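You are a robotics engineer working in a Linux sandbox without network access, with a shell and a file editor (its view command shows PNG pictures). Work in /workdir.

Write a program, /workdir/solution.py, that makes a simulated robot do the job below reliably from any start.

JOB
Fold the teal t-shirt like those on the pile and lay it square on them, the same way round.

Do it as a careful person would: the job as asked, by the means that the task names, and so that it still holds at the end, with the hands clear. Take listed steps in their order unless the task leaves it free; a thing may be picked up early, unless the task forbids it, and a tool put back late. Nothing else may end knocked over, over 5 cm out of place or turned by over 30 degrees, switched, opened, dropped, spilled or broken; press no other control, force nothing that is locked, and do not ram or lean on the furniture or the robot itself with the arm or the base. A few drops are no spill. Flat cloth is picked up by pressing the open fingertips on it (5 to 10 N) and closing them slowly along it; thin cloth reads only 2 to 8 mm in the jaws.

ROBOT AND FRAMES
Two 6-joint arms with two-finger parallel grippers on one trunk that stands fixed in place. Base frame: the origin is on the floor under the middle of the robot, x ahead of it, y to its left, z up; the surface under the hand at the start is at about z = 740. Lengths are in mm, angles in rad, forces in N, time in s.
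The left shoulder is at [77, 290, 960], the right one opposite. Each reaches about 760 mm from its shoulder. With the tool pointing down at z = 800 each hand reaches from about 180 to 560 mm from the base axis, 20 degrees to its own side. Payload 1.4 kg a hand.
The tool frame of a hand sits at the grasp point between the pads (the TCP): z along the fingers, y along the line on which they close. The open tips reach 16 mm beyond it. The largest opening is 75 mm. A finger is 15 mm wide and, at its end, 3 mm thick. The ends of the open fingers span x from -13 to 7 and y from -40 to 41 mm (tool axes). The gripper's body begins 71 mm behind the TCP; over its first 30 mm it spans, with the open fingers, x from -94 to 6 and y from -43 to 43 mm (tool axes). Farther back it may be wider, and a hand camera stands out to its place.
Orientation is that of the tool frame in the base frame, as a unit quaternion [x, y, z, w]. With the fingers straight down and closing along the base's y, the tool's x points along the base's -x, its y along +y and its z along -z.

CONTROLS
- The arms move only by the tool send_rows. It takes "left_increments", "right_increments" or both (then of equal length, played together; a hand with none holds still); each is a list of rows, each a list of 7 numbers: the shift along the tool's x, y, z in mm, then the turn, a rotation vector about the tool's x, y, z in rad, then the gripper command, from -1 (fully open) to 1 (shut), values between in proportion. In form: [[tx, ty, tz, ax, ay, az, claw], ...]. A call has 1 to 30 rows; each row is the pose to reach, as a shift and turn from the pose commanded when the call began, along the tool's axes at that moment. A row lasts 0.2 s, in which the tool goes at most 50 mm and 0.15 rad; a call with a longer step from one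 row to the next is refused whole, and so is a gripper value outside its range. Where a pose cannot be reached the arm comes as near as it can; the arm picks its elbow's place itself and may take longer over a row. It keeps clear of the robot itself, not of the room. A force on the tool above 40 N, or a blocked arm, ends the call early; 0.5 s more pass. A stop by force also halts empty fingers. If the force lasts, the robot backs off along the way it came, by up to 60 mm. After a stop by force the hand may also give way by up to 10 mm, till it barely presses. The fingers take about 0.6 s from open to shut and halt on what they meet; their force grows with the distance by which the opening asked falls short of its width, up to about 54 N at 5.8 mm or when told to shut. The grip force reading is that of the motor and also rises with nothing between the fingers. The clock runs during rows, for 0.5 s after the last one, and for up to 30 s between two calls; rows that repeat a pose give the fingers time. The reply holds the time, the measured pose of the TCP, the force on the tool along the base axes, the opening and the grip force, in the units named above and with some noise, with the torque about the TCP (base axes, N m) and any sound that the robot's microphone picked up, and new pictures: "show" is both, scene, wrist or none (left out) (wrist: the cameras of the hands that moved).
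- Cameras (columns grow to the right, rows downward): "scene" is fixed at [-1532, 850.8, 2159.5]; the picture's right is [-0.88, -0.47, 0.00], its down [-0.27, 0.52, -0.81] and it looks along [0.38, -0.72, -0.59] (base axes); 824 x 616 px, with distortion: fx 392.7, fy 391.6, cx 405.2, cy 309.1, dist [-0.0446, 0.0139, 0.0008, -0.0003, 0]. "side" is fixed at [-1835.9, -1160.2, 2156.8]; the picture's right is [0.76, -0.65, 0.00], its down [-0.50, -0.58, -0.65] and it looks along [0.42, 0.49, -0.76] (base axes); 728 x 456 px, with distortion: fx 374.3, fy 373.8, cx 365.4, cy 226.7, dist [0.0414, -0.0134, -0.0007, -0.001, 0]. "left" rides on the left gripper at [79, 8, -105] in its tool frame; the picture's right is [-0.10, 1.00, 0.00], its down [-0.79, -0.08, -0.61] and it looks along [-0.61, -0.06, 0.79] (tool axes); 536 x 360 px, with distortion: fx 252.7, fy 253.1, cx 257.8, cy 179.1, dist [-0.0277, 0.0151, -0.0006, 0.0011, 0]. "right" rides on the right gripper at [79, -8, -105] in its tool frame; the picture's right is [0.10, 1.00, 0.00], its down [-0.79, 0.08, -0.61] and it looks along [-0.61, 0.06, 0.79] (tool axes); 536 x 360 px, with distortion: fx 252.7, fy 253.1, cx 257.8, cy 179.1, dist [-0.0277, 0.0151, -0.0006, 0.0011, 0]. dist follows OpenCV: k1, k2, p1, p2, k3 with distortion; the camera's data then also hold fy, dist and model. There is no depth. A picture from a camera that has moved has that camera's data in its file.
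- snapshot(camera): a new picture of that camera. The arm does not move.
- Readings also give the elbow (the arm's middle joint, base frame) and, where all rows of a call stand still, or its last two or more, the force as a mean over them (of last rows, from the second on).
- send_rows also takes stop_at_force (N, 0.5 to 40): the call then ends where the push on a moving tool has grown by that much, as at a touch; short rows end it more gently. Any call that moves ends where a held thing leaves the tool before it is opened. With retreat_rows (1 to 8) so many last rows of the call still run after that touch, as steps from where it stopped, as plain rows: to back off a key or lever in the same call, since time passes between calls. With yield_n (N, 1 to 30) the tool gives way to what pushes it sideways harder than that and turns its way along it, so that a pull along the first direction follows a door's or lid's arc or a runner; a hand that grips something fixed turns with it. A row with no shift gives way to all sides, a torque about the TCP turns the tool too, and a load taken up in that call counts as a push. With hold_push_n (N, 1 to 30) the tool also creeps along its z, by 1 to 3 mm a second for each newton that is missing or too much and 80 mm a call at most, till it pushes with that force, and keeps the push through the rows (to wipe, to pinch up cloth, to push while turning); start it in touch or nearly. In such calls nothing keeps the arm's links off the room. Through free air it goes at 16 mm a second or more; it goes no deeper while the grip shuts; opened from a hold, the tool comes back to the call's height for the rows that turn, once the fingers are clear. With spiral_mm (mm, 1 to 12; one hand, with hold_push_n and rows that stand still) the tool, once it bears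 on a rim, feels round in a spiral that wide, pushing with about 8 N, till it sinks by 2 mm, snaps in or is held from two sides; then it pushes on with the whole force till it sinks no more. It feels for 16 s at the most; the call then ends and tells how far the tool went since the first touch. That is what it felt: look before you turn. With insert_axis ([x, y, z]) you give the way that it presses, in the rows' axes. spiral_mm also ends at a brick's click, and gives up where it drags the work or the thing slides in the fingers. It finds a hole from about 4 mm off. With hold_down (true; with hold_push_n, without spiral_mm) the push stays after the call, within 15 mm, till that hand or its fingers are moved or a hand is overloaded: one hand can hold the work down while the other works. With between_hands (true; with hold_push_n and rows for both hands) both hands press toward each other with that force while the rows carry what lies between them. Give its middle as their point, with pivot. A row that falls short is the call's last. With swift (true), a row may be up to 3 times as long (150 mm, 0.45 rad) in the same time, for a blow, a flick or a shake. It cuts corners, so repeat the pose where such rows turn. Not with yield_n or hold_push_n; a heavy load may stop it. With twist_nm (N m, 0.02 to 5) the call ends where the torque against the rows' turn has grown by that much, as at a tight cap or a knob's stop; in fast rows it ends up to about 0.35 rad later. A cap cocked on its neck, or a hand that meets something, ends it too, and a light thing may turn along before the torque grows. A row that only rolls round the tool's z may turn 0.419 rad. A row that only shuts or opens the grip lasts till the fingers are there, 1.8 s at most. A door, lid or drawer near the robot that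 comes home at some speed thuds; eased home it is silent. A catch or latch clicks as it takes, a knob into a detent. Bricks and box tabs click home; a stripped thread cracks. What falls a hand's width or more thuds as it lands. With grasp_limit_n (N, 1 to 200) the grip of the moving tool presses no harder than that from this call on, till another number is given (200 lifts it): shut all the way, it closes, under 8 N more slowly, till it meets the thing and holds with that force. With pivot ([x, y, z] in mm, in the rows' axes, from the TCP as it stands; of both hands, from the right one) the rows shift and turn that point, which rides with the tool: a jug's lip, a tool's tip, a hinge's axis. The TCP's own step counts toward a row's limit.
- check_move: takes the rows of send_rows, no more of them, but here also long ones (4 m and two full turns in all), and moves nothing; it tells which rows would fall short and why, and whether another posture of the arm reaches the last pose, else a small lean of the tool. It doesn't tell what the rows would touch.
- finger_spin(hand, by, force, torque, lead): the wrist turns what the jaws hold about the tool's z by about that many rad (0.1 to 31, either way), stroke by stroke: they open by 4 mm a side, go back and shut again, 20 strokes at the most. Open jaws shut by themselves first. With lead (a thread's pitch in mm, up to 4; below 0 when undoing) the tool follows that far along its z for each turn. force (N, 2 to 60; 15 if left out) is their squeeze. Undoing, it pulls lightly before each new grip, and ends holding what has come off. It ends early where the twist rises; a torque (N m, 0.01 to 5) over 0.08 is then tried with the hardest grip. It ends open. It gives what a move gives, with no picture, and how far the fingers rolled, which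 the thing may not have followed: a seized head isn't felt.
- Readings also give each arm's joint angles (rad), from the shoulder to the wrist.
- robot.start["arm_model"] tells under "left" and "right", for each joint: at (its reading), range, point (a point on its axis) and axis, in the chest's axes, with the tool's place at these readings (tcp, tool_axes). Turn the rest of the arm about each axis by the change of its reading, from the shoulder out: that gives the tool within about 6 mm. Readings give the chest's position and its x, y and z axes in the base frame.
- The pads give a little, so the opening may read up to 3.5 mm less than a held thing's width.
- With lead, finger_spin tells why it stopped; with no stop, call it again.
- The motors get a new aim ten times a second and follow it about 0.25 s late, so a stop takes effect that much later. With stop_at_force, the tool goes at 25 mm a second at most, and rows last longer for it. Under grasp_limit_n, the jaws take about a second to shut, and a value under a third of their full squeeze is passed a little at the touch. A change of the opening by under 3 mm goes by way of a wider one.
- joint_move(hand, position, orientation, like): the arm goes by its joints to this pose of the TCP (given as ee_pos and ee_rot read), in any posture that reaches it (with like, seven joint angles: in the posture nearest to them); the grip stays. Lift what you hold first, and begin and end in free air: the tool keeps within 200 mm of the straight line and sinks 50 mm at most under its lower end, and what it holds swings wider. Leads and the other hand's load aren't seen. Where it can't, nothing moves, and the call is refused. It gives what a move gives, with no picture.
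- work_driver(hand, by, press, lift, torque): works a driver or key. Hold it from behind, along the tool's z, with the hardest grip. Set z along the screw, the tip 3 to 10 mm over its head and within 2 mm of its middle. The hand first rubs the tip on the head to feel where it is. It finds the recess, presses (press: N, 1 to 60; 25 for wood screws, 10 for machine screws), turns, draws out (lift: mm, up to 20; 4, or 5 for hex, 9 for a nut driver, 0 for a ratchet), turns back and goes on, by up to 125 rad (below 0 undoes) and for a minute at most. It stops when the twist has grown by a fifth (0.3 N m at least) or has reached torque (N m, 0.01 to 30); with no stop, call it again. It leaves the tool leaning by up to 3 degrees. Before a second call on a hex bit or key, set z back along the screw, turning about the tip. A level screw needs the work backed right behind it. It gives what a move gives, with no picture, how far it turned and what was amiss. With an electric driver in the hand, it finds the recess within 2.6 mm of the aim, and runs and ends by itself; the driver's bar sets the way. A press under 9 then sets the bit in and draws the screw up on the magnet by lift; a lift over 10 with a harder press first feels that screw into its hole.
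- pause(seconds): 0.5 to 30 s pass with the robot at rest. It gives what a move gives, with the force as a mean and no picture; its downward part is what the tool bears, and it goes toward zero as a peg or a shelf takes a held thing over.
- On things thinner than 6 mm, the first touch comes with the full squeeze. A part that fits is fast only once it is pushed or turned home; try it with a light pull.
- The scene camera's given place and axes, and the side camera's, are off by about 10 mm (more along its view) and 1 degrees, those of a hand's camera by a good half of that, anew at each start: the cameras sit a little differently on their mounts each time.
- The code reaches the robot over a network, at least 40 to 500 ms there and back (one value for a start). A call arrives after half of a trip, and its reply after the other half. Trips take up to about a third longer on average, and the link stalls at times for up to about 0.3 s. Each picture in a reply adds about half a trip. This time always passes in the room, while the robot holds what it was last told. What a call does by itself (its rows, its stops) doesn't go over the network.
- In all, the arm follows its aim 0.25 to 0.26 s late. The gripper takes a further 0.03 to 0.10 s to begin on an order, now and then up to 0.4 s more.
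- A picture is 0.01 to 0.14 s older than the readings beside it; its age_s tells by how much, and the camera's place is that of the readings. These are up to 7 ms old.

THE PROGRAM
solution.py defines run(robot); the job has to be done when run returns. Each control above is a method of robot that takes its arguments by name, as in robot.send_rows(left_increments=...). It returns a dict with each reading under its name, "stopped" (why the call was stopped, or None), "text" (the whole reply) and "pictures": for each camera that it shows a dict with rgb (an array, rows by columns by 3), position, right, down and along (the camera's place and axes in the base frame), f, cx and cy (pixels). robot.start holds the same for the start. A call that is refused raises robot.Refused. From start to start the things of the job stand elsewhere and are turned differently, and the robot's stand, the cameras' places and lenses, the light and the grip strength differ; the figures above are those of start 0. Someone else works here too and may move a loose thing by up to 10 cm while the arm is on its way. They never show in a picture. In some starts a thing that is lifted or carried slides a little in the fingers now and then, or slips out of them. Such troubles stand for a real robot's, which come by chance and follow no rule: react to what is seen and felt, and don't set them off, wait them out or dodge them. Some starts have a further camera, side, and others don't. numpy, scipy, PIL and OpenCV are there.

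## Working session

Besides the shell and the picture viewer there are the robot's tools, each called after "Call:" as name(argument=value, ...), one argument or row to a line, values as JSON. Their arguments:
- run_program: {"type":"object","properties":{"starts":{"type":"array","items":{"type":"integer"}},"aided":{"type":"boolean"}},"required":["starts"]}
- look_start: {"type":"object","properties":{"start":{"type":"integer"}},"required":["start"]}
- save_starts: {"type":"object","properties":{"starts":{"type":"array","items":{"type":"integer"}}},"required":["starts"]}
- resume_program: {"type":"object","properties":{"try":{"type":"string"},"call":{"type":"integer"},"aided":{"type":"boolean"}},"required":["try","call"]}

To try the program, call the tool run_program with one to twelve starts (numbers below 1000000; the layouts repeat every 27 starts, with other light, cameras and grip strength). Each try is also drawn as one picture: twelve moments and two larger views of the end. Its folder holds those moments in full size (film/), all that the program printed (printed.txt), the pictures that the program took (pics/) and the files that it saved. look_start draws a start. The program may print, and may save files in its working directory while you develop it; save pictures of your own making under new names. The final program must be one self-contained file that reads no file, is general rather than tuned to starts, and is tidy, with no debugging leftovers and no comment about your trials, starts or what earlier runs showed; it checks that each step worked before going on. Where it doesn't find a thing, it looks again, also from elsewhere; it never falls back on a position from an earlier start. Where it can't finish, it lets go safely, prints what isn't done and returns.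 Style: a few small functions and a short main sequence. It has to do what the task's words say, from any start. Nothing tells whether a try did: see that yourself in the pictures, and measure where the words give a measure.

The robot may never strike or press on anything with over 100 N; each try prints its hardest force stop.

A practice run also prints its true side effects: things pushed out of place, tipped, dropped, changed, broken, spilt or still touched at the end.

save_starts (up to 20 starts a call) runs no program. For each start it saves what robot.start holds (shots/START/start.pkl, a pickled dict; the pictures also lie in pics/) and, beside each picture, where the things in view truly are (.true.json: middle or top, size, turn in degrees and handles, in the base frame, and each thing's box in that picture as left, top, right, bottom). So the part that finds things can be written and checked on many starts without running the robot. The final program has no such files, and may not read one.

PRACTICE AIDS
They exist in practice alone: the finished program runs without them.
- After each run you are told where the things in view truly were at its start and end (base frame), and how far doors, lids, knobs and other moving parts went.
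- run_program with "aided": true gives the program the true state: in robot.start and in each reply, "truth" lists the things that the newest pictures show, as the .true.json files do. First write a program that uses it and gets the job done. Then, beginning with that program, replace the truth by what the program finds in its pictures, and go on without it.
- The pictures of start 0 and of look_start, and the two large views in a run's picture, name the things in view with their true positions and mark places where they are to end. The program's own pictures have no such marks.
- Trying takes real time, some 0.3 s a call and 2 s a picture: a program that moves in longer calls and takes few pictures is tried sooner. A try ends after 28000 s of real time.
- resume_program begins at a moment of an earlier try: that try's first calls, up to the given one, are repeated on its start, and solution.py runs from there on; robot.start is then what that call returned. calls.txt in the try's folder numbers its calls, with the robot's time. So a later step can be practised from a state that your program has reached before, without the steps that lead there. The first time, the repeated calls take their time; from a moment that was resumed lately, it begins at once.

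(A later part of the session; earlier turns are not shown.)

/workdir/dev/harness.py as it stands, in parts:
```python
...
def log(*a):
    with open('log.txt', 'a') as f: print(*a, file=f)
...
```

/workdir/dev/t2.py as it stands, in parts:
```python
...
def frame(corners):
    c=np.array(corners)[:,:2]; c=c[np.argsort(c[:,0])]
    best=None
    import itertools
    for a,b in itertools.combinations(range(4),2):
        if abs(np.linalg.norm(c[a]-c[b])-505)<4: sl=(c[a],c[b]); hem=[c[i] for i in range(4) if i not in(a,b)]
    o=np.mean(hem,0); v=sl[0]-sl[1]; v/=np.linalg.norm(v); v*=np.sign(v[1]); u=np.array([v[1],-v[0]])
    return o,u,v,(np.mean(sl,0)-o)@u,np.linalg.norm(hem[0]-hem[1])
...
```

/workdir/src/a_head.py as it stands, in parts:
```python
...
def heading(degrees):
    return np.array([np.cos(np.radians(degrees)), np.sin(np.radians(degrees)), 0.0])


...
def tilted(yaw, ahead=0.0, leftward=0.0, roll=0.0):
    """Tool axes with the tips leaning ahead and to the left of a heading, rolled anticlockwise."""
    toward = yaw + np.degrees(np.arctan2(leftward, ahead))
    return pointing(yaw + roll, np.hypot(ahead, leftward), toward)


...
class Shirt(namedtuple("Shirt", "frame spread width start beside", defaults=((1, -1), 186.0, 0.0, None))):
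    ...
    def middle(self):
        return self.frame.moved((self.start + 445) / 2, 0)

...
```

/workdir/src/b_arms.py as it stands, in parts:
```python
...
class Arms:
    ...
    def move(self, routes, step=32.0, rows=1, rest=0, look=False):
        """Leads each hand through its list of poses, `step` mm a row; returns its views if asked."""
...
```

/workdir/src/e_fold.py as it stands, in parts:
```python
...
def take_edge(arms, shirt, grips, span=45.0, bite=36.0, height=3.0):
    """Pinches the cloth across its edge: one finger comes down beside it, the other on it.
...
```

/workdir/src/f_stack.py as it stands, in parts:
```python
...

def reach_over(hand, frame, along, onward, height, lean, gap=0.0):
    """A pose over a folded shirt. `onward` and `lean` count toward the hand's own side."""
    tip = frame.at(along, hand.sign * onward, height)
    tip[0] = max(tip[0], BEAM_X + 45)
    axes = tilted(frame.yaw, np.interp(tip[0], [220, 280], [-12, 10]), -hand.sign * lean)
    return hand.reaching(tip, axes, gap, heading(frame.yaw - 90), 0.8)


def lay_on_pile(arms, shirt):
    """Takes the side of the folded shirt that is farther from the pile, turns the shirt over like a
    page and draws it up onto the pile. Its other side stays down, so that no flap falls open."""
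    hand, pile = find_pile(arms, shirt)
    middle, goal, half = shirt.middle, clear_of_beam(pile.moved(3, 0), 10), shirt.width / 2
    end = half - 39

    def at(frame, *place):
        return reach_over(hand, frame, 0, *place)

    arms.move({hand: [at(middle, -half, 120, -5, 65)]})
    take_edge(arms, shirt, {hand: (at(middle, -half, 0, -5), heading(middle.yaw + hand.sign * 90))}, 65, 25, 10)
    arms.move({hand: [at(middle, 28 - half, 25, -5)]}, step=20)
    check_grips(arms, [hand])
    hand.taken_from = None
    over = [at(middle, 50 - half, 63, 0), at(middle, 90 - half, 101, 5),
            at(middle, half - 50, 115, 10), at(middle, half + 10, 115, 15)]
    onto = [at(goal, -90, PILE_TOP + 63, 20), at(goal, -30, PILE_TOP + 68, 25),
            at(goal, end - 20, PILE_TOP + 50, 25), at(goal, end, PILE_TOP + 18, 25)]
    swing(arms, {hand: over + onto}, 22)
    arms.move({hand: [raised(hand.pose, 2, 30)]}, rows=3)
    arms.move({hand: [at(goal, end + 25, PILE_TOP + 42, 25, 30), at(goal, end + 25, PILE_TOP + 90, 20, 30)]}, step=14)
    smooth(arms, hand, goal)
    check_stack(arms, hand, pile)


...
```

View /workdir/runs/038_start1022/film.png

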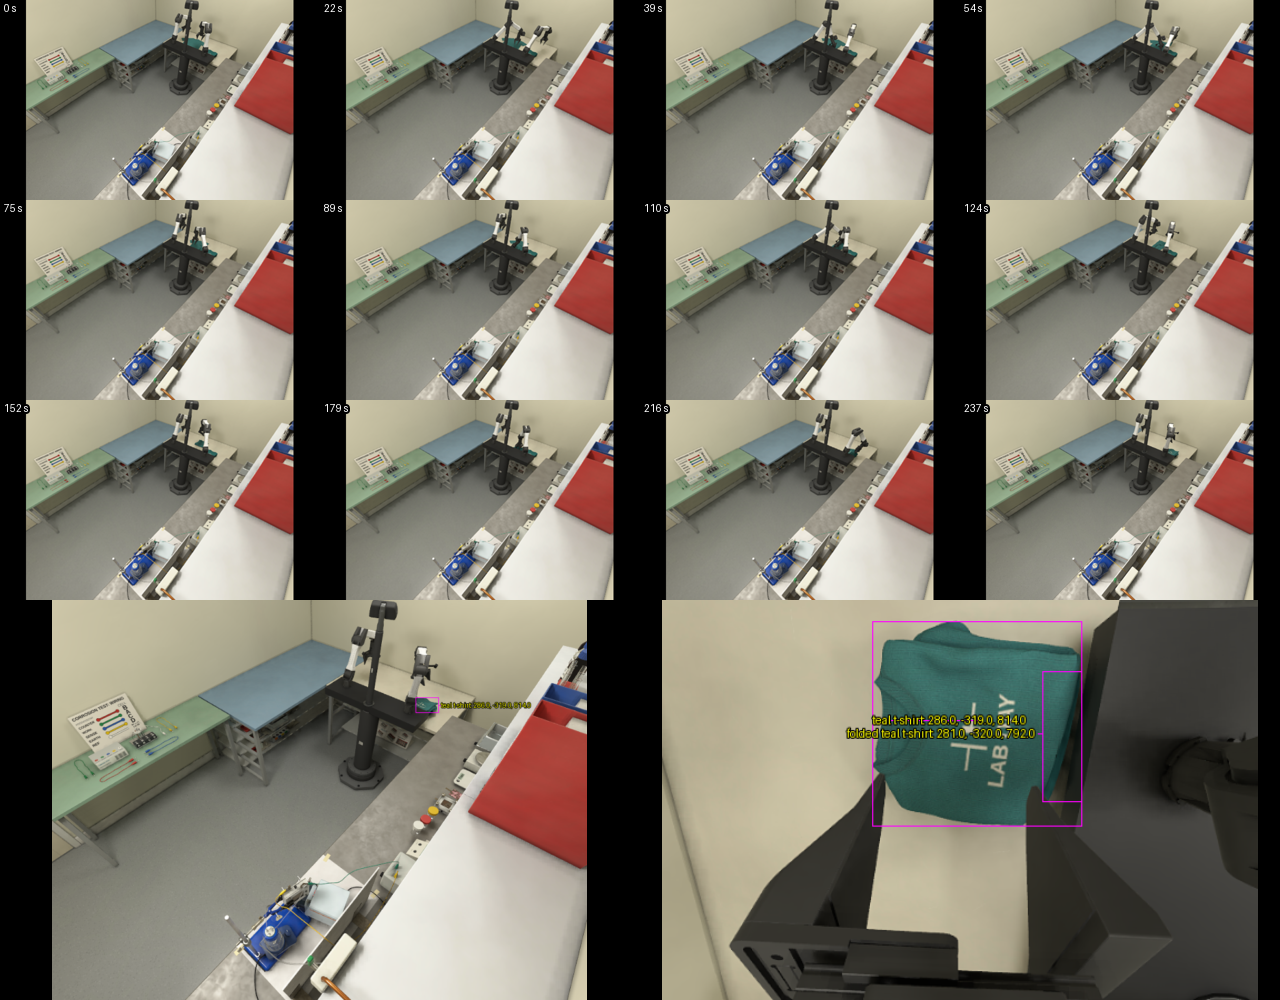

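```bash
cd /workdir && ls runs/037_start1002/pics | grep png | tr '\n' ' '; echo; ls runs/037_start1006/pics | grep png | tr '\n' ' '; echo; ls runs/038_start1017/pics | grep png | tr '\n' ' '; echo; ls runs/037_start1010/pics | grep png | tr '\n' ' '; echo; head -c 1500 runs/037_start1006/calls.txt; echo; cat dev/sheet.py; python3 dev/sheet.py dev/s.png 3 1.15 $(ls runs/037_start1002/pics/*_right.png | tail -3) $(ls runs/037_start1010/pics/*_right.png | tail -3)
```

```text
000_left.png 000_right.png 000_scene.png 000_side.png 001_left.png 001_right.png 002_left.png 002_right.png 003_left.png 003_right.png 007_left.png 017_right.png 030_left.png 030_right.png 033_right.png 045_left.png 059_left.png 059_right.png 062_left.png 062_right.png 073_left.png 073_right.png 074_left.png 074_right.png 076_left.png 076_right.png 086_left.png 086_right.png 087_left.png 087_right.png 089_left.png 089_right.png 092_right.png 107_left.png 107_right.png 
000_left.png 000_right.png 000_scene.png 000_side.png 001_left.png 001_right.png 002_left.png 002_right.png 003_left.png 003_right.png 007_left.png 018_right.png 033_left.png 033_right.png 036_right.png 044_right.png 049_right.png 060_left.png 060_right.png 063_right.png 072_left.png 086_left.png 086_right.png 088_left.png 088_right.png 090_left.png 090_right.png 096_right.png 106_left.png 106_right.png 107_left.png 107_right.png 109_left.png 109_right.png 119_left.png 119_right.png 121_left.png 121_right.png 122_left.png 122_right.png 124_right.png 138_left.png 138_right.png 
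000_left.png 000_right.png 000_scene.png 000_side.png 001_left.png 001_right.png 002_left.png 002_right.png 003_left.png 003_right.png 015_left.png 015_right.png 018_left.png 027_right.png 042_left.png 042_right.png 045_right.png 057_left.png 070_left.png 070_right.png 073_left.png 073_right.png 082_left.png 082_right.png 085_left.png 085_right.png 094_left.png 094_right.png 096_left.png 096_right.png 097_left.png 097_right.png 109_left.png 109_right.png 110_left.png 110_right.png 111_left.png 111_right.png 114_right.png 129_left.png 129_right.png 
000_left.png 000_right.png 000_scene.png 000_side.png 001_left.png 001_right.png 002_left.png 002_right.png 003_left.png 003_right.png 015_left.png 015_right.png 018_left.png 027_right.png 042_left.png 042_right.png 045_right.png 056_left.png 070_left.png 070_right.png 073_left.png 073_right.png 083_left.png 083_right.png 084_left.png 084_right.png 086_left.png 086_right.png 098_left.png 098_right.png 107_left.png 107_right.png 109_left.png 109_right.png 110_left.png 110_right.png 112_right.png 126_left.png 126_right.png 
1 1.6 s send_rows
2 4.8 s send_rows
3 8.1 s send_rows
4 20.5 s send_rows
5 22.4 s send_rows
6 23.8 s send_rows
7 25.9 s send_rows
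8 27.4 s send_rows
9 28.6 s send_rows
10 29.9 s send_rows
11 32.1 s send_rows
12 34.6 s send_rows
13 37.3 s send_rows
14 39.2 s send_rows
15 40.6 s send_rows
16 42.7 s send_rows
17 44.1 s send_rows
18 45.3 s send_rows
19 47.6 s send_rows
20 52.1 s send_rows
21 56.1 s send_rows
22 57.5 s send_rows
23 60.4 s send_rows
24 62.5 s send_rows
25 66.8 s send_rows
26 71.8 s send_rows
27 73.9 s send_rows
28 75.5 s send_rows
29 77.6 s send_rows
30 78.8 s send_rows
31 79.9 s send_rows
32 81.3 s send_rows
33 82.9 s send_rows
34 84.3 s send_rows
35 86.2 s send_rows
36 87.6 s send_rows
37 89.1 s send_rows
38 90.5 s send_rows
39 91.9 s send_rows
40 93.3 s send_rows
41 94.8 s send_rows
42 97.7 s send_rows
43 100.3 s send_rows
44 101.3 s joint_move
45 102.6 s joint_move
46 106.9 s send_rows
47 111.8 s send_rows
48 114.0 s send_rows
49 115.5 s send_rows
50 117.7 s send_rows
51 118.9 s send_rows
52 121.2 s send_rows
53 123.6 s send_rows
54 126.1 s send_rows
55 127.9 s send_rows
56 129.4 s send_rows
57 131.4 s send_rows
58 132.9 s send_rows
59 134.1 s send_rows
60 136.4 s send_rows
61 140.3 s send_rows
62 144.4 s send_rows
63 145.9 s send_rows
64 148.5 s send_rows
65 150.6 s send_rows
66 155.1 s send_rows
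67 157.2 s send_rows
68 160.0 s send_rows
69 162.0 s send_rows
70 163.7 s send_rows
71 165.9 s send_rows
72 168.1 s send_rows
73 169.5 s send_rows
74 171.1 s send_row
import sys,glob,os,numpy as np
from PIL import Image,ImageDraw
# usage: sheet.py out cols scale files...
out,cols,sc=sys.argv[1],int(sys.argv[2]),float(sys.argv[3])
ims=[]
for f in sys.argv[4:]:
    im=Image.open(f).convert('RGB'); im=im.resize((int(im.width*sc),int(im.height*sc)),Image.LANCZOS)
    ImageDraw.Draw(im).text((3,3),os.path.basename(f)[:-4],fill=(255,0,0)); ims.append(im)
w=max(i.width for i in ims);h=max(i.height for i in ims)
S=Image.new('RGB',(w*cols,h*((len(ims)+cols-1)//cols)))
for k,i in enumerate(ims): S.paste(i,(k%cols*w,k//cols*h))
S.save(out)
```

View /workdir/dev/s.png

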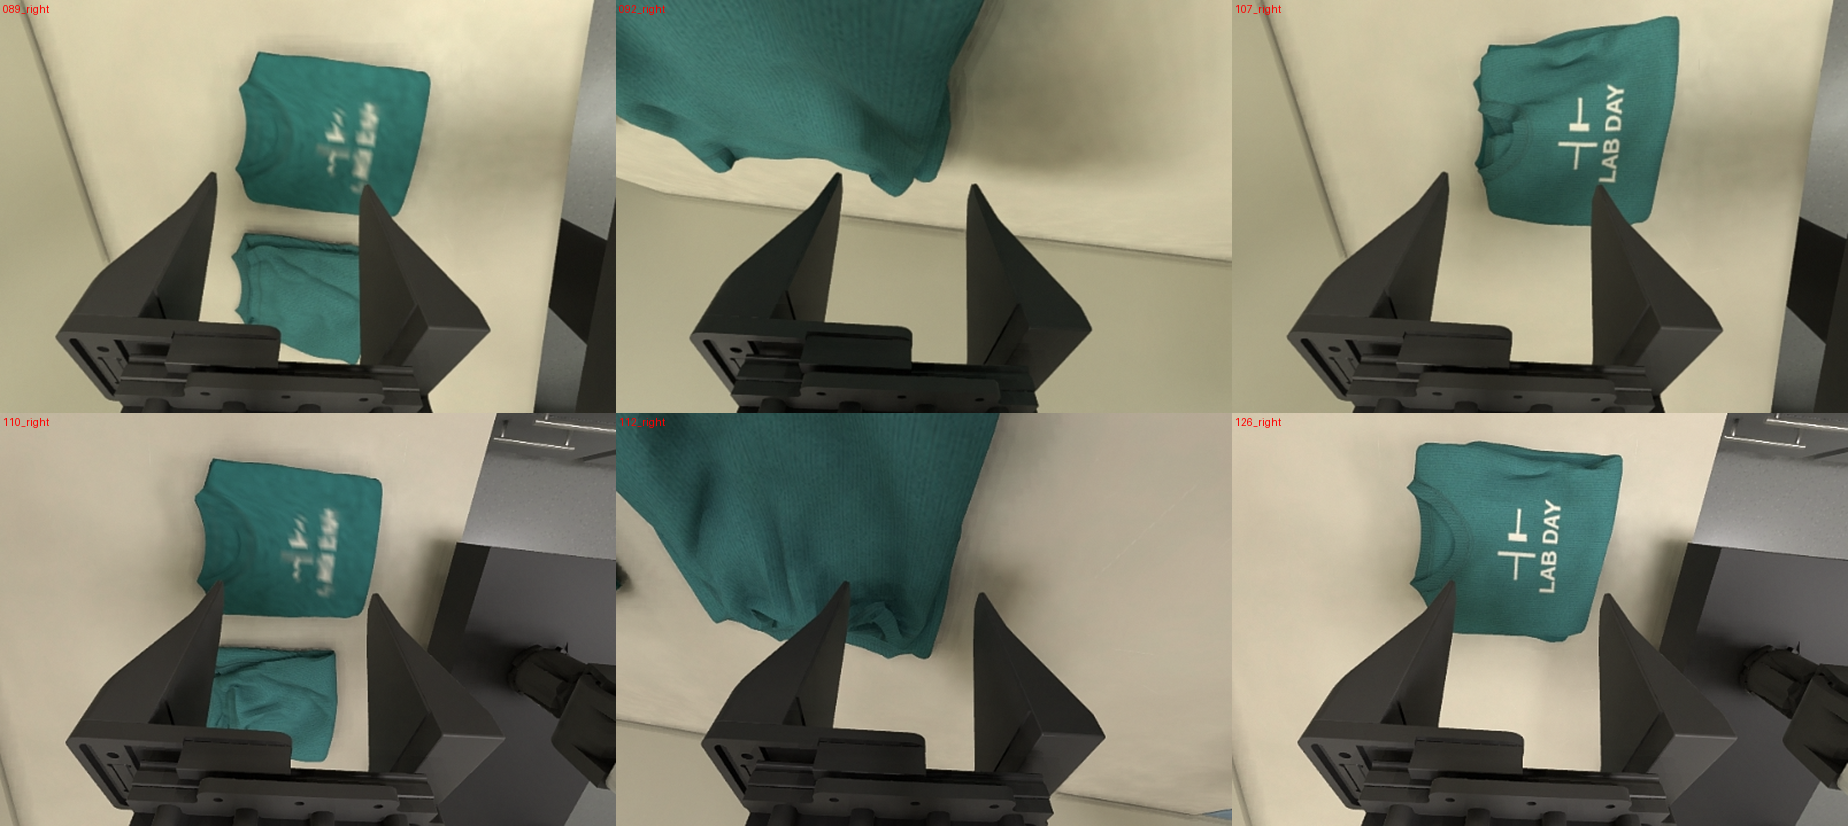

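```bash
cd /workdir && P=runs/037_start1006/pics; Q=runs/038_start1017/pics; python3 dev/sheet.py dev/s.png 4 0.88 $P/033_left.png $P/033_right.png $P/036_right.png $P/044_right.png $P/049_right.png $P/060_left.png $P/060_right.png $P/063_right.png $Q/070_left.png $Q/070_right.png $Q/073_left.png $Q/073_right.png $Q/082_left.png $Q/082_right.png $Q/085_left.png $Q/085_right.png; cat runs/037_start1006/printed.txt
```

```text
Trying again: the fingers do not get hold of the cloth.
```

View /workdir/dev/s.png

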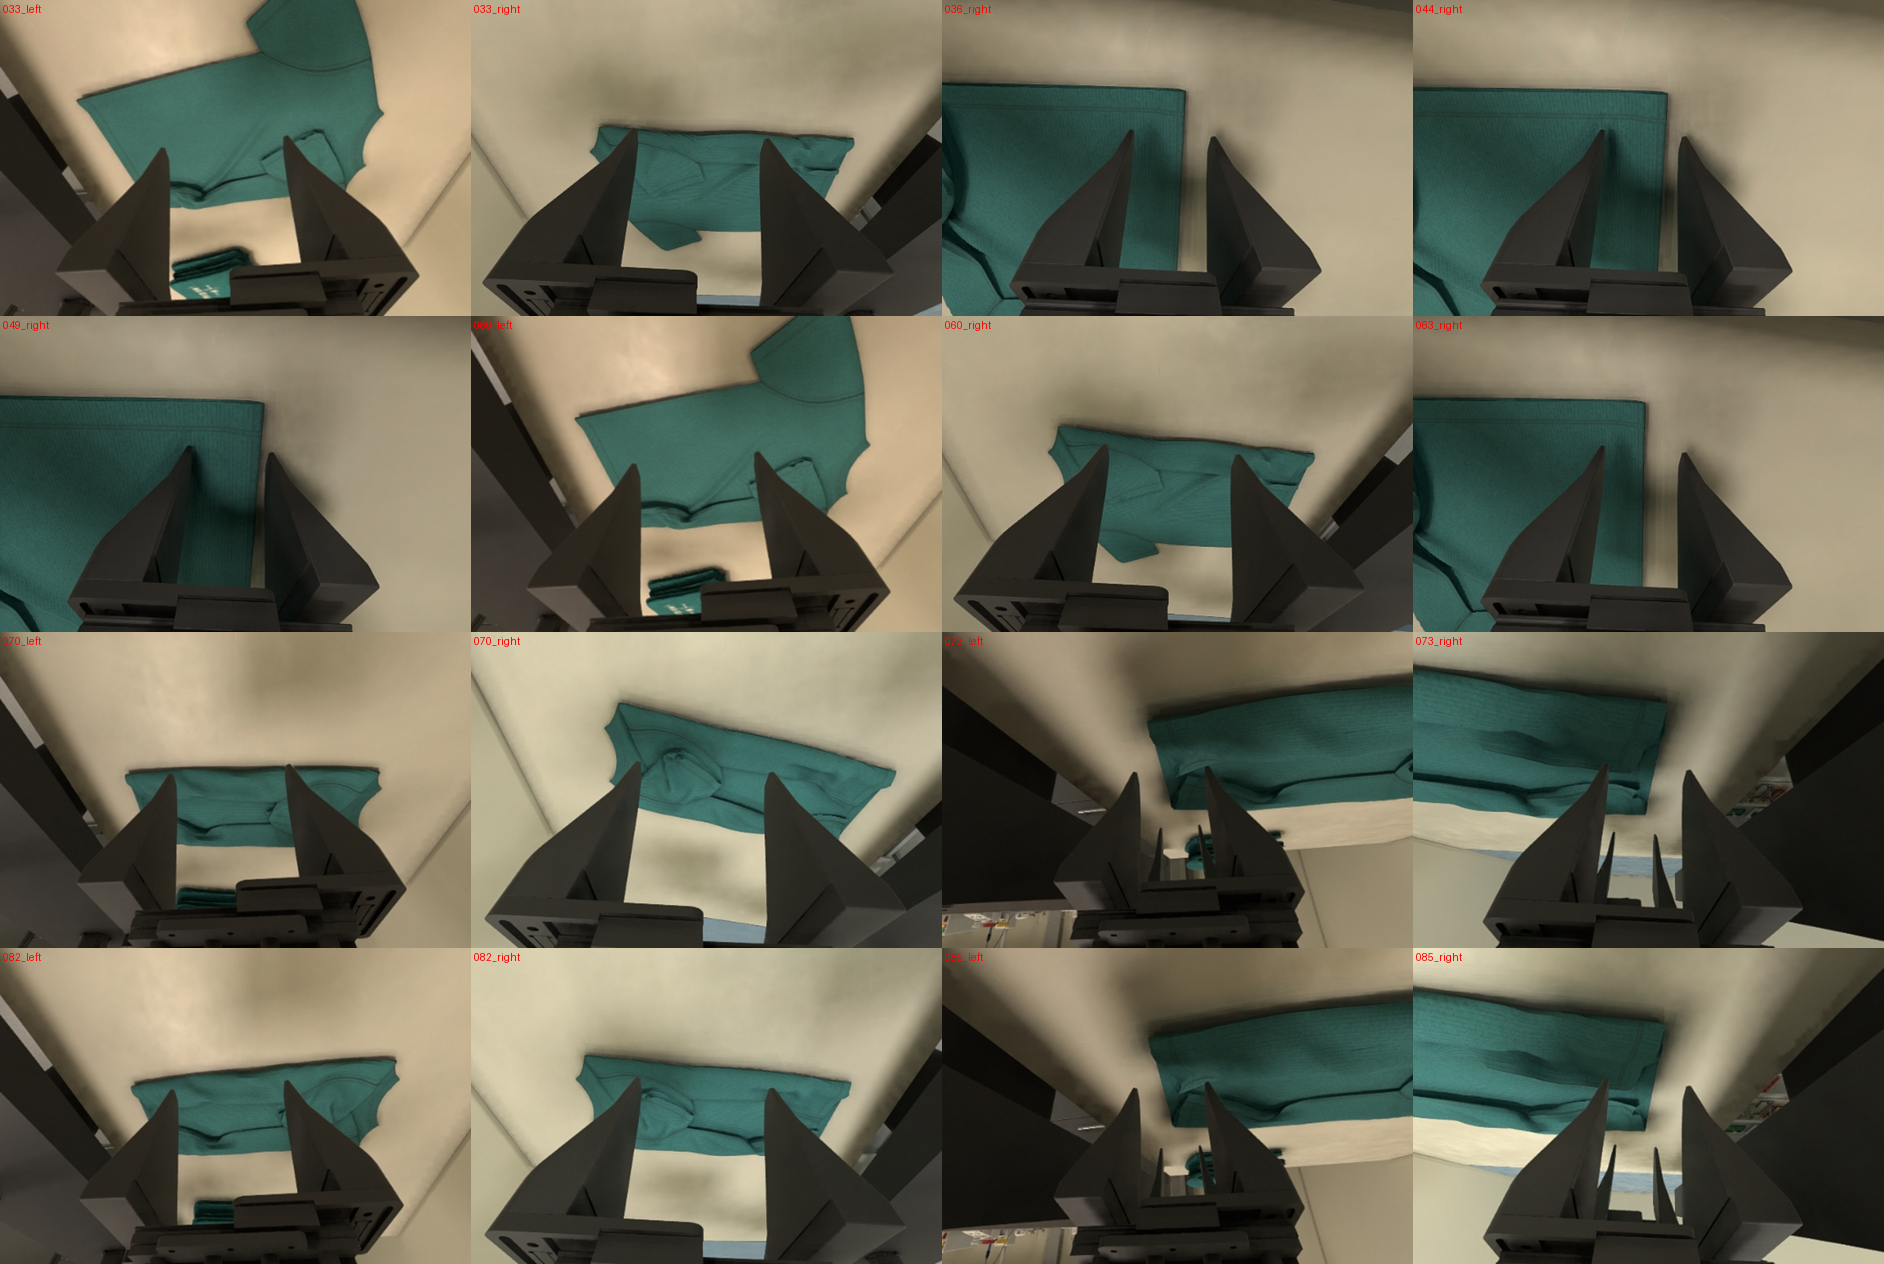

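```bash
cd /workdir && ls dev src && cat dev/mk.sh dev/final.sh && echo ---- && cat dev/u0.py && echo ---- && cat dev/v1.py && echo ---- && cat dev/replay.py && echo ---- && cat dev/ends.py && echo ---- && cat dev/dry.py
```

```text
dev:
L
all0.png
all10.png
all20.png
base.py
beam.py
brief.sh
c2.py
c3.py
c4.py
c5.py
c6.py
c7.py
c8.py
c9.py
cal.pkl
cal2.pkl
caldata.pkl
caltest.py
col.py
dry.py
e1.py
e2.py
ends.py
final.sh
final_034.py
geo.py
geo2.py
geo3.py
harness.py
hooks.py
kin.py
last.sh
list.py
m1.py
m2.py
m3.py
m4.py
mk.sh
old_e_fold.py
old_f_stack.py
pnp.py
pr.py
prof.py
r1.py
reach.py
reach2.py
replay.py
s.png
sheet.py
sl.py
src_032
sweep.pkl
sweep.py
t.png
t1.py
t10.py
t11.py
t12.py
t13.py
t14.py
t15.py
t2.py
t3.py
t4.py
t5.py
t6.py
t7.py
t8.py
t9.py
top.py
u0.py
u1.py
u2.py
u3.py
u4.py
u5.py
v1.py
vis.py
x1.py
x2.py
x3.py

src:
a_head.py
b_arms.py
c_see.py
d_find.py
e_fold.py
f_stack.py
#!/bin/bash
cd /workdir; cat src/[a-f]_*.py dev/harness.py dev/hooks.py "$@" > solution.py; python3 -m py_compile solution.py; date
#!/bin/bash
cd /workdir; cat src/[a-f]_*.py | python3 -c "
import sys,re; sys.stdout.write(re.sub(r'\n{4,}','\n\n\n',sys.stdin.read()))" > solution.py; python3 -m py_compile solution.py; wc -l solution.py; md5sum solution.py; date
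----
def begin(robot, path):
    arms, d = resume(robot, path)
    s = d['shirt']; shirt = Shirt(Frame(*s[0]), *s[1:])
    return arms, locate(arms, shirt)
def snap(arms, name, hand=None):
    hand = hand or arms.left
    r = arms.robot.snapshot(camera=hand.side); NSHOT[0] += 1
    cv2.imwrite(f's{NSHOT[0]:02d}_{name}.png', r['pictures'][hand.side]['rgb'][::-1, ::-1, ::-1][110:])
OBS = Pose(np.array([390, 160, 890.]), pointing(-55, 58), OPEN)
----
_smooth=smooth
def smooth(arms,hand,frame):
    try: check_stack(arms,hand,frame)
    except Trouble: pass
    arms.move({hand:[reach_over(hand,frame,45,0,PILE_TOP+110,20)]})
    _smooth(arms,hand,frame)
_bring=bring_to_pile
def bring_to_pile(arms, shirt):
    if not os.path.exists('mark_pack.pkl'): mark(arms,'pack',shirt=[tuple(shirt.frame),*shirt[1:]])
    return _bring(arms,shirt)
----
import pickle,glob,sys,re
exec(''.join(open(f).read() for f in sorted(glob.glob('/workdir/src/[a-f]_*.py'))))
np.set_printoptions(precision=1,suppress=True,linewidth=220)
class FH:
    def __init__(s,sign): s.sign=sign
    def camera(s,v): return v.picture
class FA: left,right=FH(1),FH(-1); hands=(left,right)
def view(f):
    cam,rgb,side=pickle.load(open(f,'rb')); c=cv2.imread(f.rsplit('/',1)[0]+f'/pics/000_{side}.png')[...,::-1].reshape(-1,3)
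    return View(getattr(FA,side),None,Camera(*cam),(rgb*(TABLE_RGB/np.median(c[c[:,0]>=np.percentile(c[:,0],85)],axis=0))).astype(np.float32))
Q=[]
look_down=lambda *a: view(Q.pop(0) if len(Q)>1 else Q[0])
num=lambda s:np.array(s.split(),float)
if __name__=='__main__':
  for r in sys.argv[1:]:
    L=open(r+'/log.txt').read()
    if '> bring_to_pile' not in L: continue
    i=L.index('> bring_to_pile'); m=re.findall(r"< locate \['\[(.*?)\]', \[\], ([\d.]+), ([\d.]+)",L[:i])[-1]; s=Shirt(Frame(*num(m[0])),(),float(m[1]),float(m[2]))
    F=sorted(glob.glob(r+'/v*_r.pkl')); F=F[[('find_pile' in f) for f in F].index(True):]
    import itertools
    G=[(k,list(g)) for k,g in itertools.groupby(F,lambda f:f.split('/')[-1][4:-6])]
    old=[num(x) for x in re.findall(r"< find_pile \['right', '\[(.*?)\]",L)]; out=[]
    try:
      for k,g in G:
        Q[:]=g
        if k=='find_pile': pile=find_pile(FA,s)[1]; out.append(f'pile {np.array(pile)-old.pop(0)}')
        if k=='locate':
            goal=clear_of_beam(Frame(*pile.at(0,252)[:2],pile.yaw),25); s=locate(FA,s._replace(beside=pile,frame=Frame(*goal.at(-(s.start+445)/2,0)[:2],goal.yaw))); out.append(f'shirt {pile.local(s.middle.at(0,0))} {s.frame.yaw-pile.yaw:.0f} w{s.width:.0f}')
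        if k=='check_stack': Q[:]=g[-1:]; check_stack(FA,FA.right,pile); out.append('ok')
    except Trouble as t: out.append(t)
    print(r[5:],*out)
----
# measures of the end state: ends.py runs/0xx_start*
import sys,re,numpy as np,glob,json
for r in sys.argv[1:]:
    k=int(r.split('start')[1])%27; L=open(r+'/log.txt').read()
    T=[t for f in glob.glob(f'/workdir/shots/{k}/**/*.true.json',recursive=True) for j in [json.load(open(f))] for t in (j if isinstance(j,list) else j.get('things',[])) if t['name'].startswith('folded')]
    p=max(T,key=lambda t:t['centre'][2]); a=np.radians(p['yaw']+90); A=np.array([[np.cos(a),np.sin(a)],[-np.sin(a),np.cos(a)]])
    m=re.findall(r"truth (\{.*\})",L); w=re.findall(r"< locate \['\[(.*?)\]', \[\], ([\d.]+), ([\d.]+)",L)
    if not m or 'check_stack' not in L: print(r[5:],'-'); continue
    for mm in re.findall(r"truth (\{.*\})",L[L.index('> check_stack'):]):
     t=eval(mm); c=(np.array(t['corners'])[:,:2]-p['centre'][:2])@A.T; z=np.array(t['corners'])[:,2]; o=np.argsort(np.arctan2(c[:,1],c[:,0])); c,z=c[o],z[o]
     d=c[1]+c[2]-c[0]-c[3]; e=c[2]+c[3]-c[0]-c[1]
     print(r[5:],'pileyaw',p['yaw']+90,'w',w[-1][1],'ctr',(A@(np.array(t['centre'][:2])-p['centre'][:2])).round(),t['centre'][2],'corners',*[f'({x:.0f},{y:.0f},{h-802:.0f})' for (x,y),h in zip(c,z)],'yaw %.0f/%.0f'%(np.degrees(np.arctan2(d[1],d[0])),np.degrees(np.arctan2(-e[0],e[1]))),'top',t['top_z']-802)
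----
# kinematic dry run of the motions on all layouts, with ideal perception
import pickle,sys,json,glob
src=''.join(open(f).read() for f in sorted(glob.glob('/workdir/src/[a-f]_*.py')))+open('/workdir/dev/harness.py').read()+''.join(open(f).read() for f in sys.argv[1:])
exec(src)
st=pickle.load(open('/workdir/shots/0/start.pkl','rb'))
def layout(k):
    T={}
    for f in glob.glob(f'/workdir/shots/{k}/**/*.true.json',recursive=True):
        j=json.load(open(f))
        for t in (j if isinstance(j,list) else j.get('things',[])): T.setdefault(t['name'],[]).append(t)
    c=np.array(T['teal t-shirt'][0]['corners'])[:,:2]; h=c[np.argsort(c[:,0])[:2]]; h=h[np.argsort(h[:,1])]; d=h[1]-h[0]
    p=max(T['folded teal t-shirt'],key=lambda t:t['centre'][2])
    return Frame(*(h.mean(0)-[2,0]),np.degrees(np.arctan2(-d[0],d[1]))),Frame(p['centre'][0]-2,p['centre'][1],p['yaw']+90)
NOTES={}
def note(what,val,low=True):
    f=sys._getframe(2)
    while f.f_code.co_name in('move','<dictcomp>','command_','send'): f=f.f_back
    key=(what,f.f_code.co_name,f.f_lineno-0)
    NOTES[key]=(min if low else max)(NOTES.get(key,val),val)
_cmd=Hand.command
def command_(self,pose):
    j,e=self.solve(pose)
    if j[2]<0.9 and os.environ.get("E"): note('elbow',round(float(j[2]),2))
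    if e>8: note('miss',round(e),False)
    if e>4 and os.environ.get('V'): print('  ',self.side,pose.tip.round(),j.round(2).tolist(),round(e))
    r=_cmd(self,pose)
    a=apart(A.left,A.left.joints,A.right,A.right.joints)
    if a[0]<160 and min(a[1:])<5: note('apart',a[0])
    return r
Hand.command=command_
Arms.send=lambda self,paths,show:[setattr(h,'sent',p[-1][:2]) for h,p in paths.items()]
Arms.views=lambda self,hands:[View(h,None,None,None) for h in hands]
Arms.push=lambda s,h:7; Arms.holds=lambda s,h:True
edge_shift=lambda *a:np.zeros(3)
_press=press
find_pile=lambda arms,s:(look_down(arms,arms.right,Frame(380,-390,0)),look_down(arms,arms.right,PILE),(arms.right,PILE))[2]
def press(arms,poses,*a):
    if sys._getframe(1).f_code.co_name=="take_edge":
        for h,p in poses.items():
            w=sys._getframe(1).f_locals["grips"][h][1]; y=p.axes[:,1]*np.sign(p.axes[:,1]@w); print(" %s(%d,%d)%+.0f/%.0f"%(h.side[0],p.tip[0],p.tip[1],np.degrees(np.arcsin(y[2])),np.degrees(np.arccos(-p.axes[2,2]))),end="")
    return _press(arms,poses,*a)
log=lambda *a,**k:None
def print(*a,**k):
    import builtins; builtins.print(*a,**k)
def edge_points(view,height,wanted=None,most=0):
    p=np.array([PILE.at(*q) for q in FOLDED]); return np.vstack([p+t*(np.roll(p,1,0)-p) for t in np.linspace(0,1,8)])
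def locate(arms,s):
    if not s.spread: s=s._replace(width=195,frame=s.frame._replace(x=min(s.frame.x,228)) if s.start>100 else s.frame)
    overview(arms,s); return s
fit_pile=lambda p,g:(PILE,999)
def check_stack(arms,hand,pile): look_down(arms,hand,pile)
def survey(arms):
    global A; A=arms
    for x, y, yaw, lean in ((330, 150, 0, 0), (390, 240, 45, 0), (420, 270, 90, 10)):
        arms.move({h: [h.reaching([x, h.sign * y + 40, 935.0], pointing(-h.sign * yaw, lean), OPEN)] for h in arms.hands})
    return Shirt(SH)
class Rb: start=st
import os
mark=lambda *a,**k:None
for k in eval(os.environ.get('K','range(27)')):
    SH,PILE=layout(k); NOTES.clear(); which=lambda r:k
    try: main(Rb); r=''
    except Trouble as t: r=t
    print(k,np.array(SH).round(),np.array(PILE).round(),r,' '.join(f'{a[0]}:{a[1]}:{a[2]}={v}' for a,v in NOTES.items()))
```

```bash
cd /workdir && cat dev/harness.py && echo ---- && cat dev/hooks.py && echo ---- && cat src/f_stack.py | head -5; ls runs | tail -60 | tr '\n' ' '; grep -c . runs/033_start*/log.txt | head -20
```

```text
import pickle, time, os
np.set_printoptions(precision=1, suppress=True, linewidth=200)
def log(*a):
    with open('log.txt', 'a') as f: print(*a, file=f)
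class Spy:
    def __init__(s, robot, n=0): s.r, s.n, s.start, s.last, s.Refused = robot, n, robot.start, robot.start, getattr(robot, 'Refused', KeyError)
    def __getattr__(s, k):
        def f(**kw):
            t = time.time(); r = getattr(s.r, k)(**kw); s.n += 1
            if 'clock' in r: s.last = r
            extra = [l for l in r['text'].split('\n') if not l.startswith(('left_', 'right_', 'chest', 'clock')) and 'joints allow' not in l]
            log(f"[{s.n}] {k} t={r.get('clock')} real {time.time()-t:.0f}", *[f"{h[0]}:{r[h+'_ee_pos']} F{r[h+'_wrist_force']} w{r[h+'_gripper_width']}" for h in ('left', 'right') if h + '_increments' in kw and 'clock' in r], *extra)
            return r
        return f
def measured(arms, hand): return hand.pose_at(hand.read_joints(arms.reply))
Arms.measured = measured
def state(arms, tag=''):
    log('   ', tag, *[f"{h.side[0]} aim {h.pose.tip} err {arms.measured(h).tip - h.pose.tip} rot {np.degrees(turn_between(h.pose.axes, arms.measured(h).axes))}" for h in arms.hands])
def truth(arms):
    for t in arms.robot.last.get('truth', []):
        if t['name'] == 'teal t-shirt': log('    truth', {k: v for k, v in t.items() if k not in ('box', 'name')})
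def mark(arms, name, **kw):
    pickle.dump(dict(hands=[dict(h.__dict__, taken_from=None) for h in arms.hands], n=arms.robot.n, **{k: tuple(v) if isinstance(v, Frame) else v for k, v in kw.items()}), open(f'mark_{name}.pkl', 'wb'))
    log('MARK', name, 'call', arms.robot.n)
def resume(robot, path):
    d = pickle.load(open(path, 'rb')); arms = Arms.__new__(Arms)
    arms.robot, arms.reply = Spy(robot, d['n']), robot.start
    arms.hands = arms.left, arms.right = Hand.__new__(Hand), Hand.__new__(Hand)
    for h, v in zip(arms.hands, d['hands']): h.__dict__.update(v)
    for h in arms.hands:
        arms.reply = arms.robot.joint_move(hand=h.side, position=h.sent[0].tolist(), orientation=Rotation.from_matrix(h.sent[1]).as_quat().tolist())
    state(arms, 'resumed')
    return arms, d
NSHOT = [0]
def keep(views, name):
    for v in views:
        NSHOT[0] += 1
        pickle.dump((tuple(v.hand.camera(v)), v.picture['rgb'], v.hand.side), open(f'v{NSHOT[0]:02d}_{name}_{v.hand.side[0]}.pkl', 'wb'))
        cv2.imwrite(f'v{NSHOT[0]:02d}_{name}_{v.hand.side[0]}.png', v.picture['rgb'][..., ::-1])
    return views
def which(robot):
    """development only: tells the practice starts of one layout apart"""
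    import glob
    key = int(robot.start['pictures']['left']['rgb'][::7, ::7].astype(int).sum()); best = []
    for f in glob.glob('/workdir/shots/*/start.pkl'):
        a = pickle.load(open(f, 'rb'))['pictures']['left']['rgb']
        best.append((np.abs(a.astype(int) - robot.start['pictures']['left']['rgb']).mean(), int(f.split('/')[-2])))
    log('start is', min(best)); return min(best)[1]

_run = globals().get('run')
def print(*a, **k):
    import builtins
    builtins.print(*a, **k)
    if 'file' not in k: log('!', *a)
def main(robot): _run(Spy(robot))
def run(robot):
    import traceback
    try: main(robot)
    except Exception: log(traceback.format_exc()[-1500:])
def bones(hand, joints):
    tcp, axes, p, _ = hand.forward(joints)
    chain = [p[1], p[2], p[3], p[4], p[5], tcp - 85 * axes[:, 2] - 45 * axes[:, 0], tcp]
    pts = [a + t * (b - a) for a, b in zip(chain, chain[1:]) for t in np.linspace(0, 1, 12)]
    return np.array(pts)
def apart(L, jl, R, jr):
    d = np.linalg.norm(bones(L, jl)[:, None] - bones(R, jr), axis=2); i, j = np.unravel_index(d.argmin(), d.shape)
    return round(d.min()), round(i / 12, 1), round(j / 12, 1)
----
import sys
def brief(x):
    if isinstance(x, dict): return {getattr(k, 'side', k)[0]: brief(v) for k, v in x.items()}
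    if isinstance(x, Frame): return str(np.array(x))
    if x is None: return x
    if isinstance(x, Hand): return x.side
    if isinstance(x, tuple): return [brief(v) for v in x]
    if isinstance(x, np.ndarray): return str(x) if x.size < 7 else 'miss' + str(np.percentile(x, [50, 90, 100]))
    return round(float(x), 1) if isinstance(x, (float, np.floating)) else x
def traced(name):
    f = globals()[name]
    def g(*a, **k):
        log('>', name)
        try: r = f(*a, **k)
        except Trouble as t: log('<!', name, t); raise
        finally:
            if name in ('locate', 'survey', 'check_stack'): truth(a[0])
        log('<', name, brief(r))
        return r
    globals()[name] = g
def caller():
    f = sys._getframe(2)
    while f.f_code.co_name in ('move', 'move_', 'overview', 'look_down', 'g', 'seen'): f = f.f_back
    return f.f_code.co_name
_fitted = fitted
def fitted(*a, **k):
    r = _fitted(*a, **k)
    if caller() != 'fit_pile': log('    fit', caller(), brief(r))
    return r
_views, _move = Arms.views, Arms.move
Arms.views = lambda self, hands: keep(_views(self, hands), caller())
def move_(self, routes, *a, **k):
    try: return _move(self, routes, *a, **k)
    finally:
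        a = apart(self.left, self.left.joints, self.right, self.right.joints)
        log('      ', caller(), *[f"{h.side[0]} aim {h.pose.tip} err {self.measured(h).tip - h.pose.tip}" for h in routes], *[f"POSTURE {h.side} {np.round(h.read_joints(self.reply), 2).tolist()} {np.round(h.joints, 2).tolist()}" for h in routes if np.abs(h.read_joints(self.reply) - h.joints).max() > 0.15], *(['apart', a[0], float(a[1]), float(a[2])] if a[0] < 170 else []))
Arms.move = move_
for n in ('survey', 'locate', 'find_pile', 'press', 'take_edge', 'draw_out', 'fold_side', 'fold_in_half', 'bring_to_pile', 'lay_on_pile', 'check_stack', 'let_go'): traced(n)
----


def clear_of_beam(frame, margin):
    """The place for a folded shirt, moved ahead if a corner would touch the robot's cross-beam."""
    lacking = BEAM_X + margin + np.abs(heading(frame.yaw)) @ [112, 80, 0] - frame.x
030_start15 030_start16 030_start19 030_start20 030_start21 030_start22 030_start23 030_start24 030_start3 030_start5 030_start7 031_start0 032_start1 032_start10 032_start11 032_start14 032_start17 032_start19 032_start2 032_start4 032_start5 032_start6 032_start8 032_start9 033_start28 033_start30 033_start31 033_start32 033_start40 033_start43 033_start46 033_start47 033_start48 033_start50 033_start51 033_start53 037_start1000 037_start1001 037_start1002 037_start1003 037_start1004 037_start1005 037_start1006 037_start1007 037_start1008 037_start1009 037_start1010 037_start1011 038_start1012 038_start1013 038_start1014 038_start1015 038_start1016 038_start1017 038_start1018 038_start1019 038_start1020 038_start1021 038_start1022 038_start1023 runs/033_start28/log.txt:241
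runs/033_start30/log.txt:241
runs/033_start31/log.txt:259
runs/033_start32/log.txt:263
runs/033_start40/log.txt:270
runs/033_start43/log.txt:237
runs/033_start46/log.txt:240
runs/033_start47/log.txt:22
runs/033_start48/log.txt:251
runs/033_start50/log.txt:238
runs/033_start51/log.txt:241
runs/033_start53/log.txt:235
```

```bash
cd /workdir && cp -r src dev/src_034 && python3 - <<'E'
p='src/f_stack.py'; s=open(p).read()
s=s.replace('''def reach_over(hand, frame, along, onward, height, lean, gap=0.0):''','''def reach_over(hand, frame, along, onward, height, lean, gap=0.0, ahead=0.0):''')
s=s.replace('''axes = tilted(frame.yaw, np.interp(tip[0], [220, 280], [-12, 10]), -hand.sign * lean)''','''axes = tilted(frame.yaw, ahead + np.interp(tip[0], [220, 280], [-12, 10]), -hand.sign * lean)''')
s=s.replace('''    end = half - 39

    def at(frame, *place):
        return reach_over(hand, frame, 0, *place)

    arms.move({hand: [at(middle, -half, 120, -5, 65)]})
    take_edge(arms, shirt, {hand: (at(middle, -half, 0, -5), heading(middle.yaw + hand.sign * 90))}, 65, 25, 10)
''','''    edge, end = reach_over(hand, middle, 0, -half, 0, -5), half - 39
    ahead = max(0, np.degrees(np.arcsin(edge.axes[:, 2] @ heading(middle.yaw))) - 10)

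    def at(frame, *place):      # keeps the lean with which the edge is reached, so as not to twist it
        return reach_over(hand, frame, 0, *place, ahead=ahead)

    arms.move({hand: [at(middle, -half, 120, -5, 65)]})
    take_edge(arms, shirt, {hand: (edge, heading(middle.yaw + hand.sign * 90))}, 65, 25, 10)
''')
open(p,'w').write(s)
p='dev/harness.py'; s=open(p).read()
s=s.replace('''if k not in ('box', 'name')})\n''','''if k not in ('box', 'name')})\n        elif t['name'].startswith('folded'): log('    pile', t['centre'], t.get('yaw'))\n''',1)
open(p,'w').write(s)
E
diff -r src dev/src_034; K="[3,5,13,16,21,19,23,0,25,26]" python3 dev/dry.py 2>&1 | cut -c1-260; dev/mk.sh dev/u0.py dev/v1.py
```

```text
diff -r src/f_stack.py dev/src_034/f_stack.py
24c24
< def reach_over(hand, frame, along, onward, height, lean, gap=0.0, ahead=0.0):
---
> def reach_over(hand, frame, along, onward, height, lean, gap=0.0):
28c28
<     axes = tilted(frame.yaw, ahead + np.interp(tip[0], [220, 280], [-12, 10]), -hand.sign * lean)
---
>     axes = tilted(frame.yaw, np.interp(tip[0], [220, 280], [-12, 10]), -hand.sign * lean)
37,38c37
<     edge, end = reach_over(hand, middle, 0, -half, 0, -5), half - 39
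<     ahead = max(0, np.degrees(np.arcsin(edge.axes[:, 2] @ heading(middle.yaw))) - 10)
---
>     end = half - 39
40,41c39,40
<     def at(frame, *place):      # keeps the lean with which the edge is reached, so as not to twist it
<         return reach_over(hand, frame, 0, *place, ahead=ahead)
---
>     def at(frame, *place):
>         return reach_over(hand, frame, 0, *place)
44c43
<     take_edge(arms, shirt, {hand: (edge, heading(middle.yaw + hand.sign * 90))}, 65, 25, 10)
---
>     take_edge(arms, shirt, {hand: (at(middle, -half, 0, -5), heading(middle.yaw + hand.sign * 90))}, 65, 25, 10)
 l(299,-62)+3/6 r(611,-120)+14/28 r(271,102)+3/8 l(575,191)+11/16 l(256,70)-0/28 r(256,-54)-0/28 r(545,-29)+4/363 [256.  86.   6.] [ 467. -346.  -14.]  
 l(261,-91)+3/10 r(564,-183)+10/14 r(271,102)+3/8 l(575,191)+11/16 l(256,70)-0/28 r(256,-54)-0/28 r(516,-116)+5/175 [214.  62.  -1.] [ 374. -410.  -26.]  
 l(245,-122)+3/12 r(559,-162)+9/16 r(271,102)+3/8 l(575,191)+11/16 l(256,70)-0/28 r(256,-54)-0/28 r(535,-138)+5/2113 [194.  24.   9.] [ 363. -415.  -32.]  
 l(293,-34)+3/6 r(599,-117)+15/24 r(271,102)+3/8 l(575,191)+11/16 l(256,70)-0/28 r(256,-54)-0/28 r(458,-1)+5/1916 [262. 118.   1.] [ 391. -320.  -12.]  
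 r(262,119)-0/7 l(554,242)+9/11 l(271,-102)+3/8 r(575,-191)+11/16 l(256,54)-0/28 r(256,-70)-0/28 r(544,-161)+5/1721 [232. -35.   7.] [ 449. -473.  -17.]  
 l(291,-83)+3/6 r(607,-71)+12/31 r(271,102)+3/8 l(575,191)+11/16 l(256,70)-0/28 r(256,-54)-0/28 r(365,3)+5/1119 [216.  52.  19.] [ 292. -314.  -13.]  
 l(266,-60)+3/9 r(582,-86)+13/24 r(271,102)+3/8 l(575,191)+11/16 l(256,70)-0/28 r(256,-54)-0/28 r(309,11)+5/1123 [208.  84.  12.] [ 279. -313.   -3.]  
 l(262,-85)+3/10 r(555,-206)+9/11 r(271,102)+3/8 l(575,191)+11/16 l(256,70)-0/28 r(256,-54)-0/28 r(307,-82)+5/110 [205.  70.  -6.] [ 408. -393.   18.]  
 l(260,-131)-1/8 r(565,-220)+9/14 r(271,102)+3/8 l(575,191)+11/16 l(256,70)-0/28 r(256,-54)-0/28 r(382,-84)+5/1125 [210.  20.   0.] [ 354. -409.   -5.]  
 l(253,66)+3/11 r(523,-99)+7/7 r(271,102)+3/8 l(575,191)+11/16 l(256,70)-0/28 r(256,-54)-0/28 r(385,1)+5/1126 [267. 222. -15.] [ 380. -325.   -1.]  
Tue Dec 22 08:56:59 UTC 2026
```

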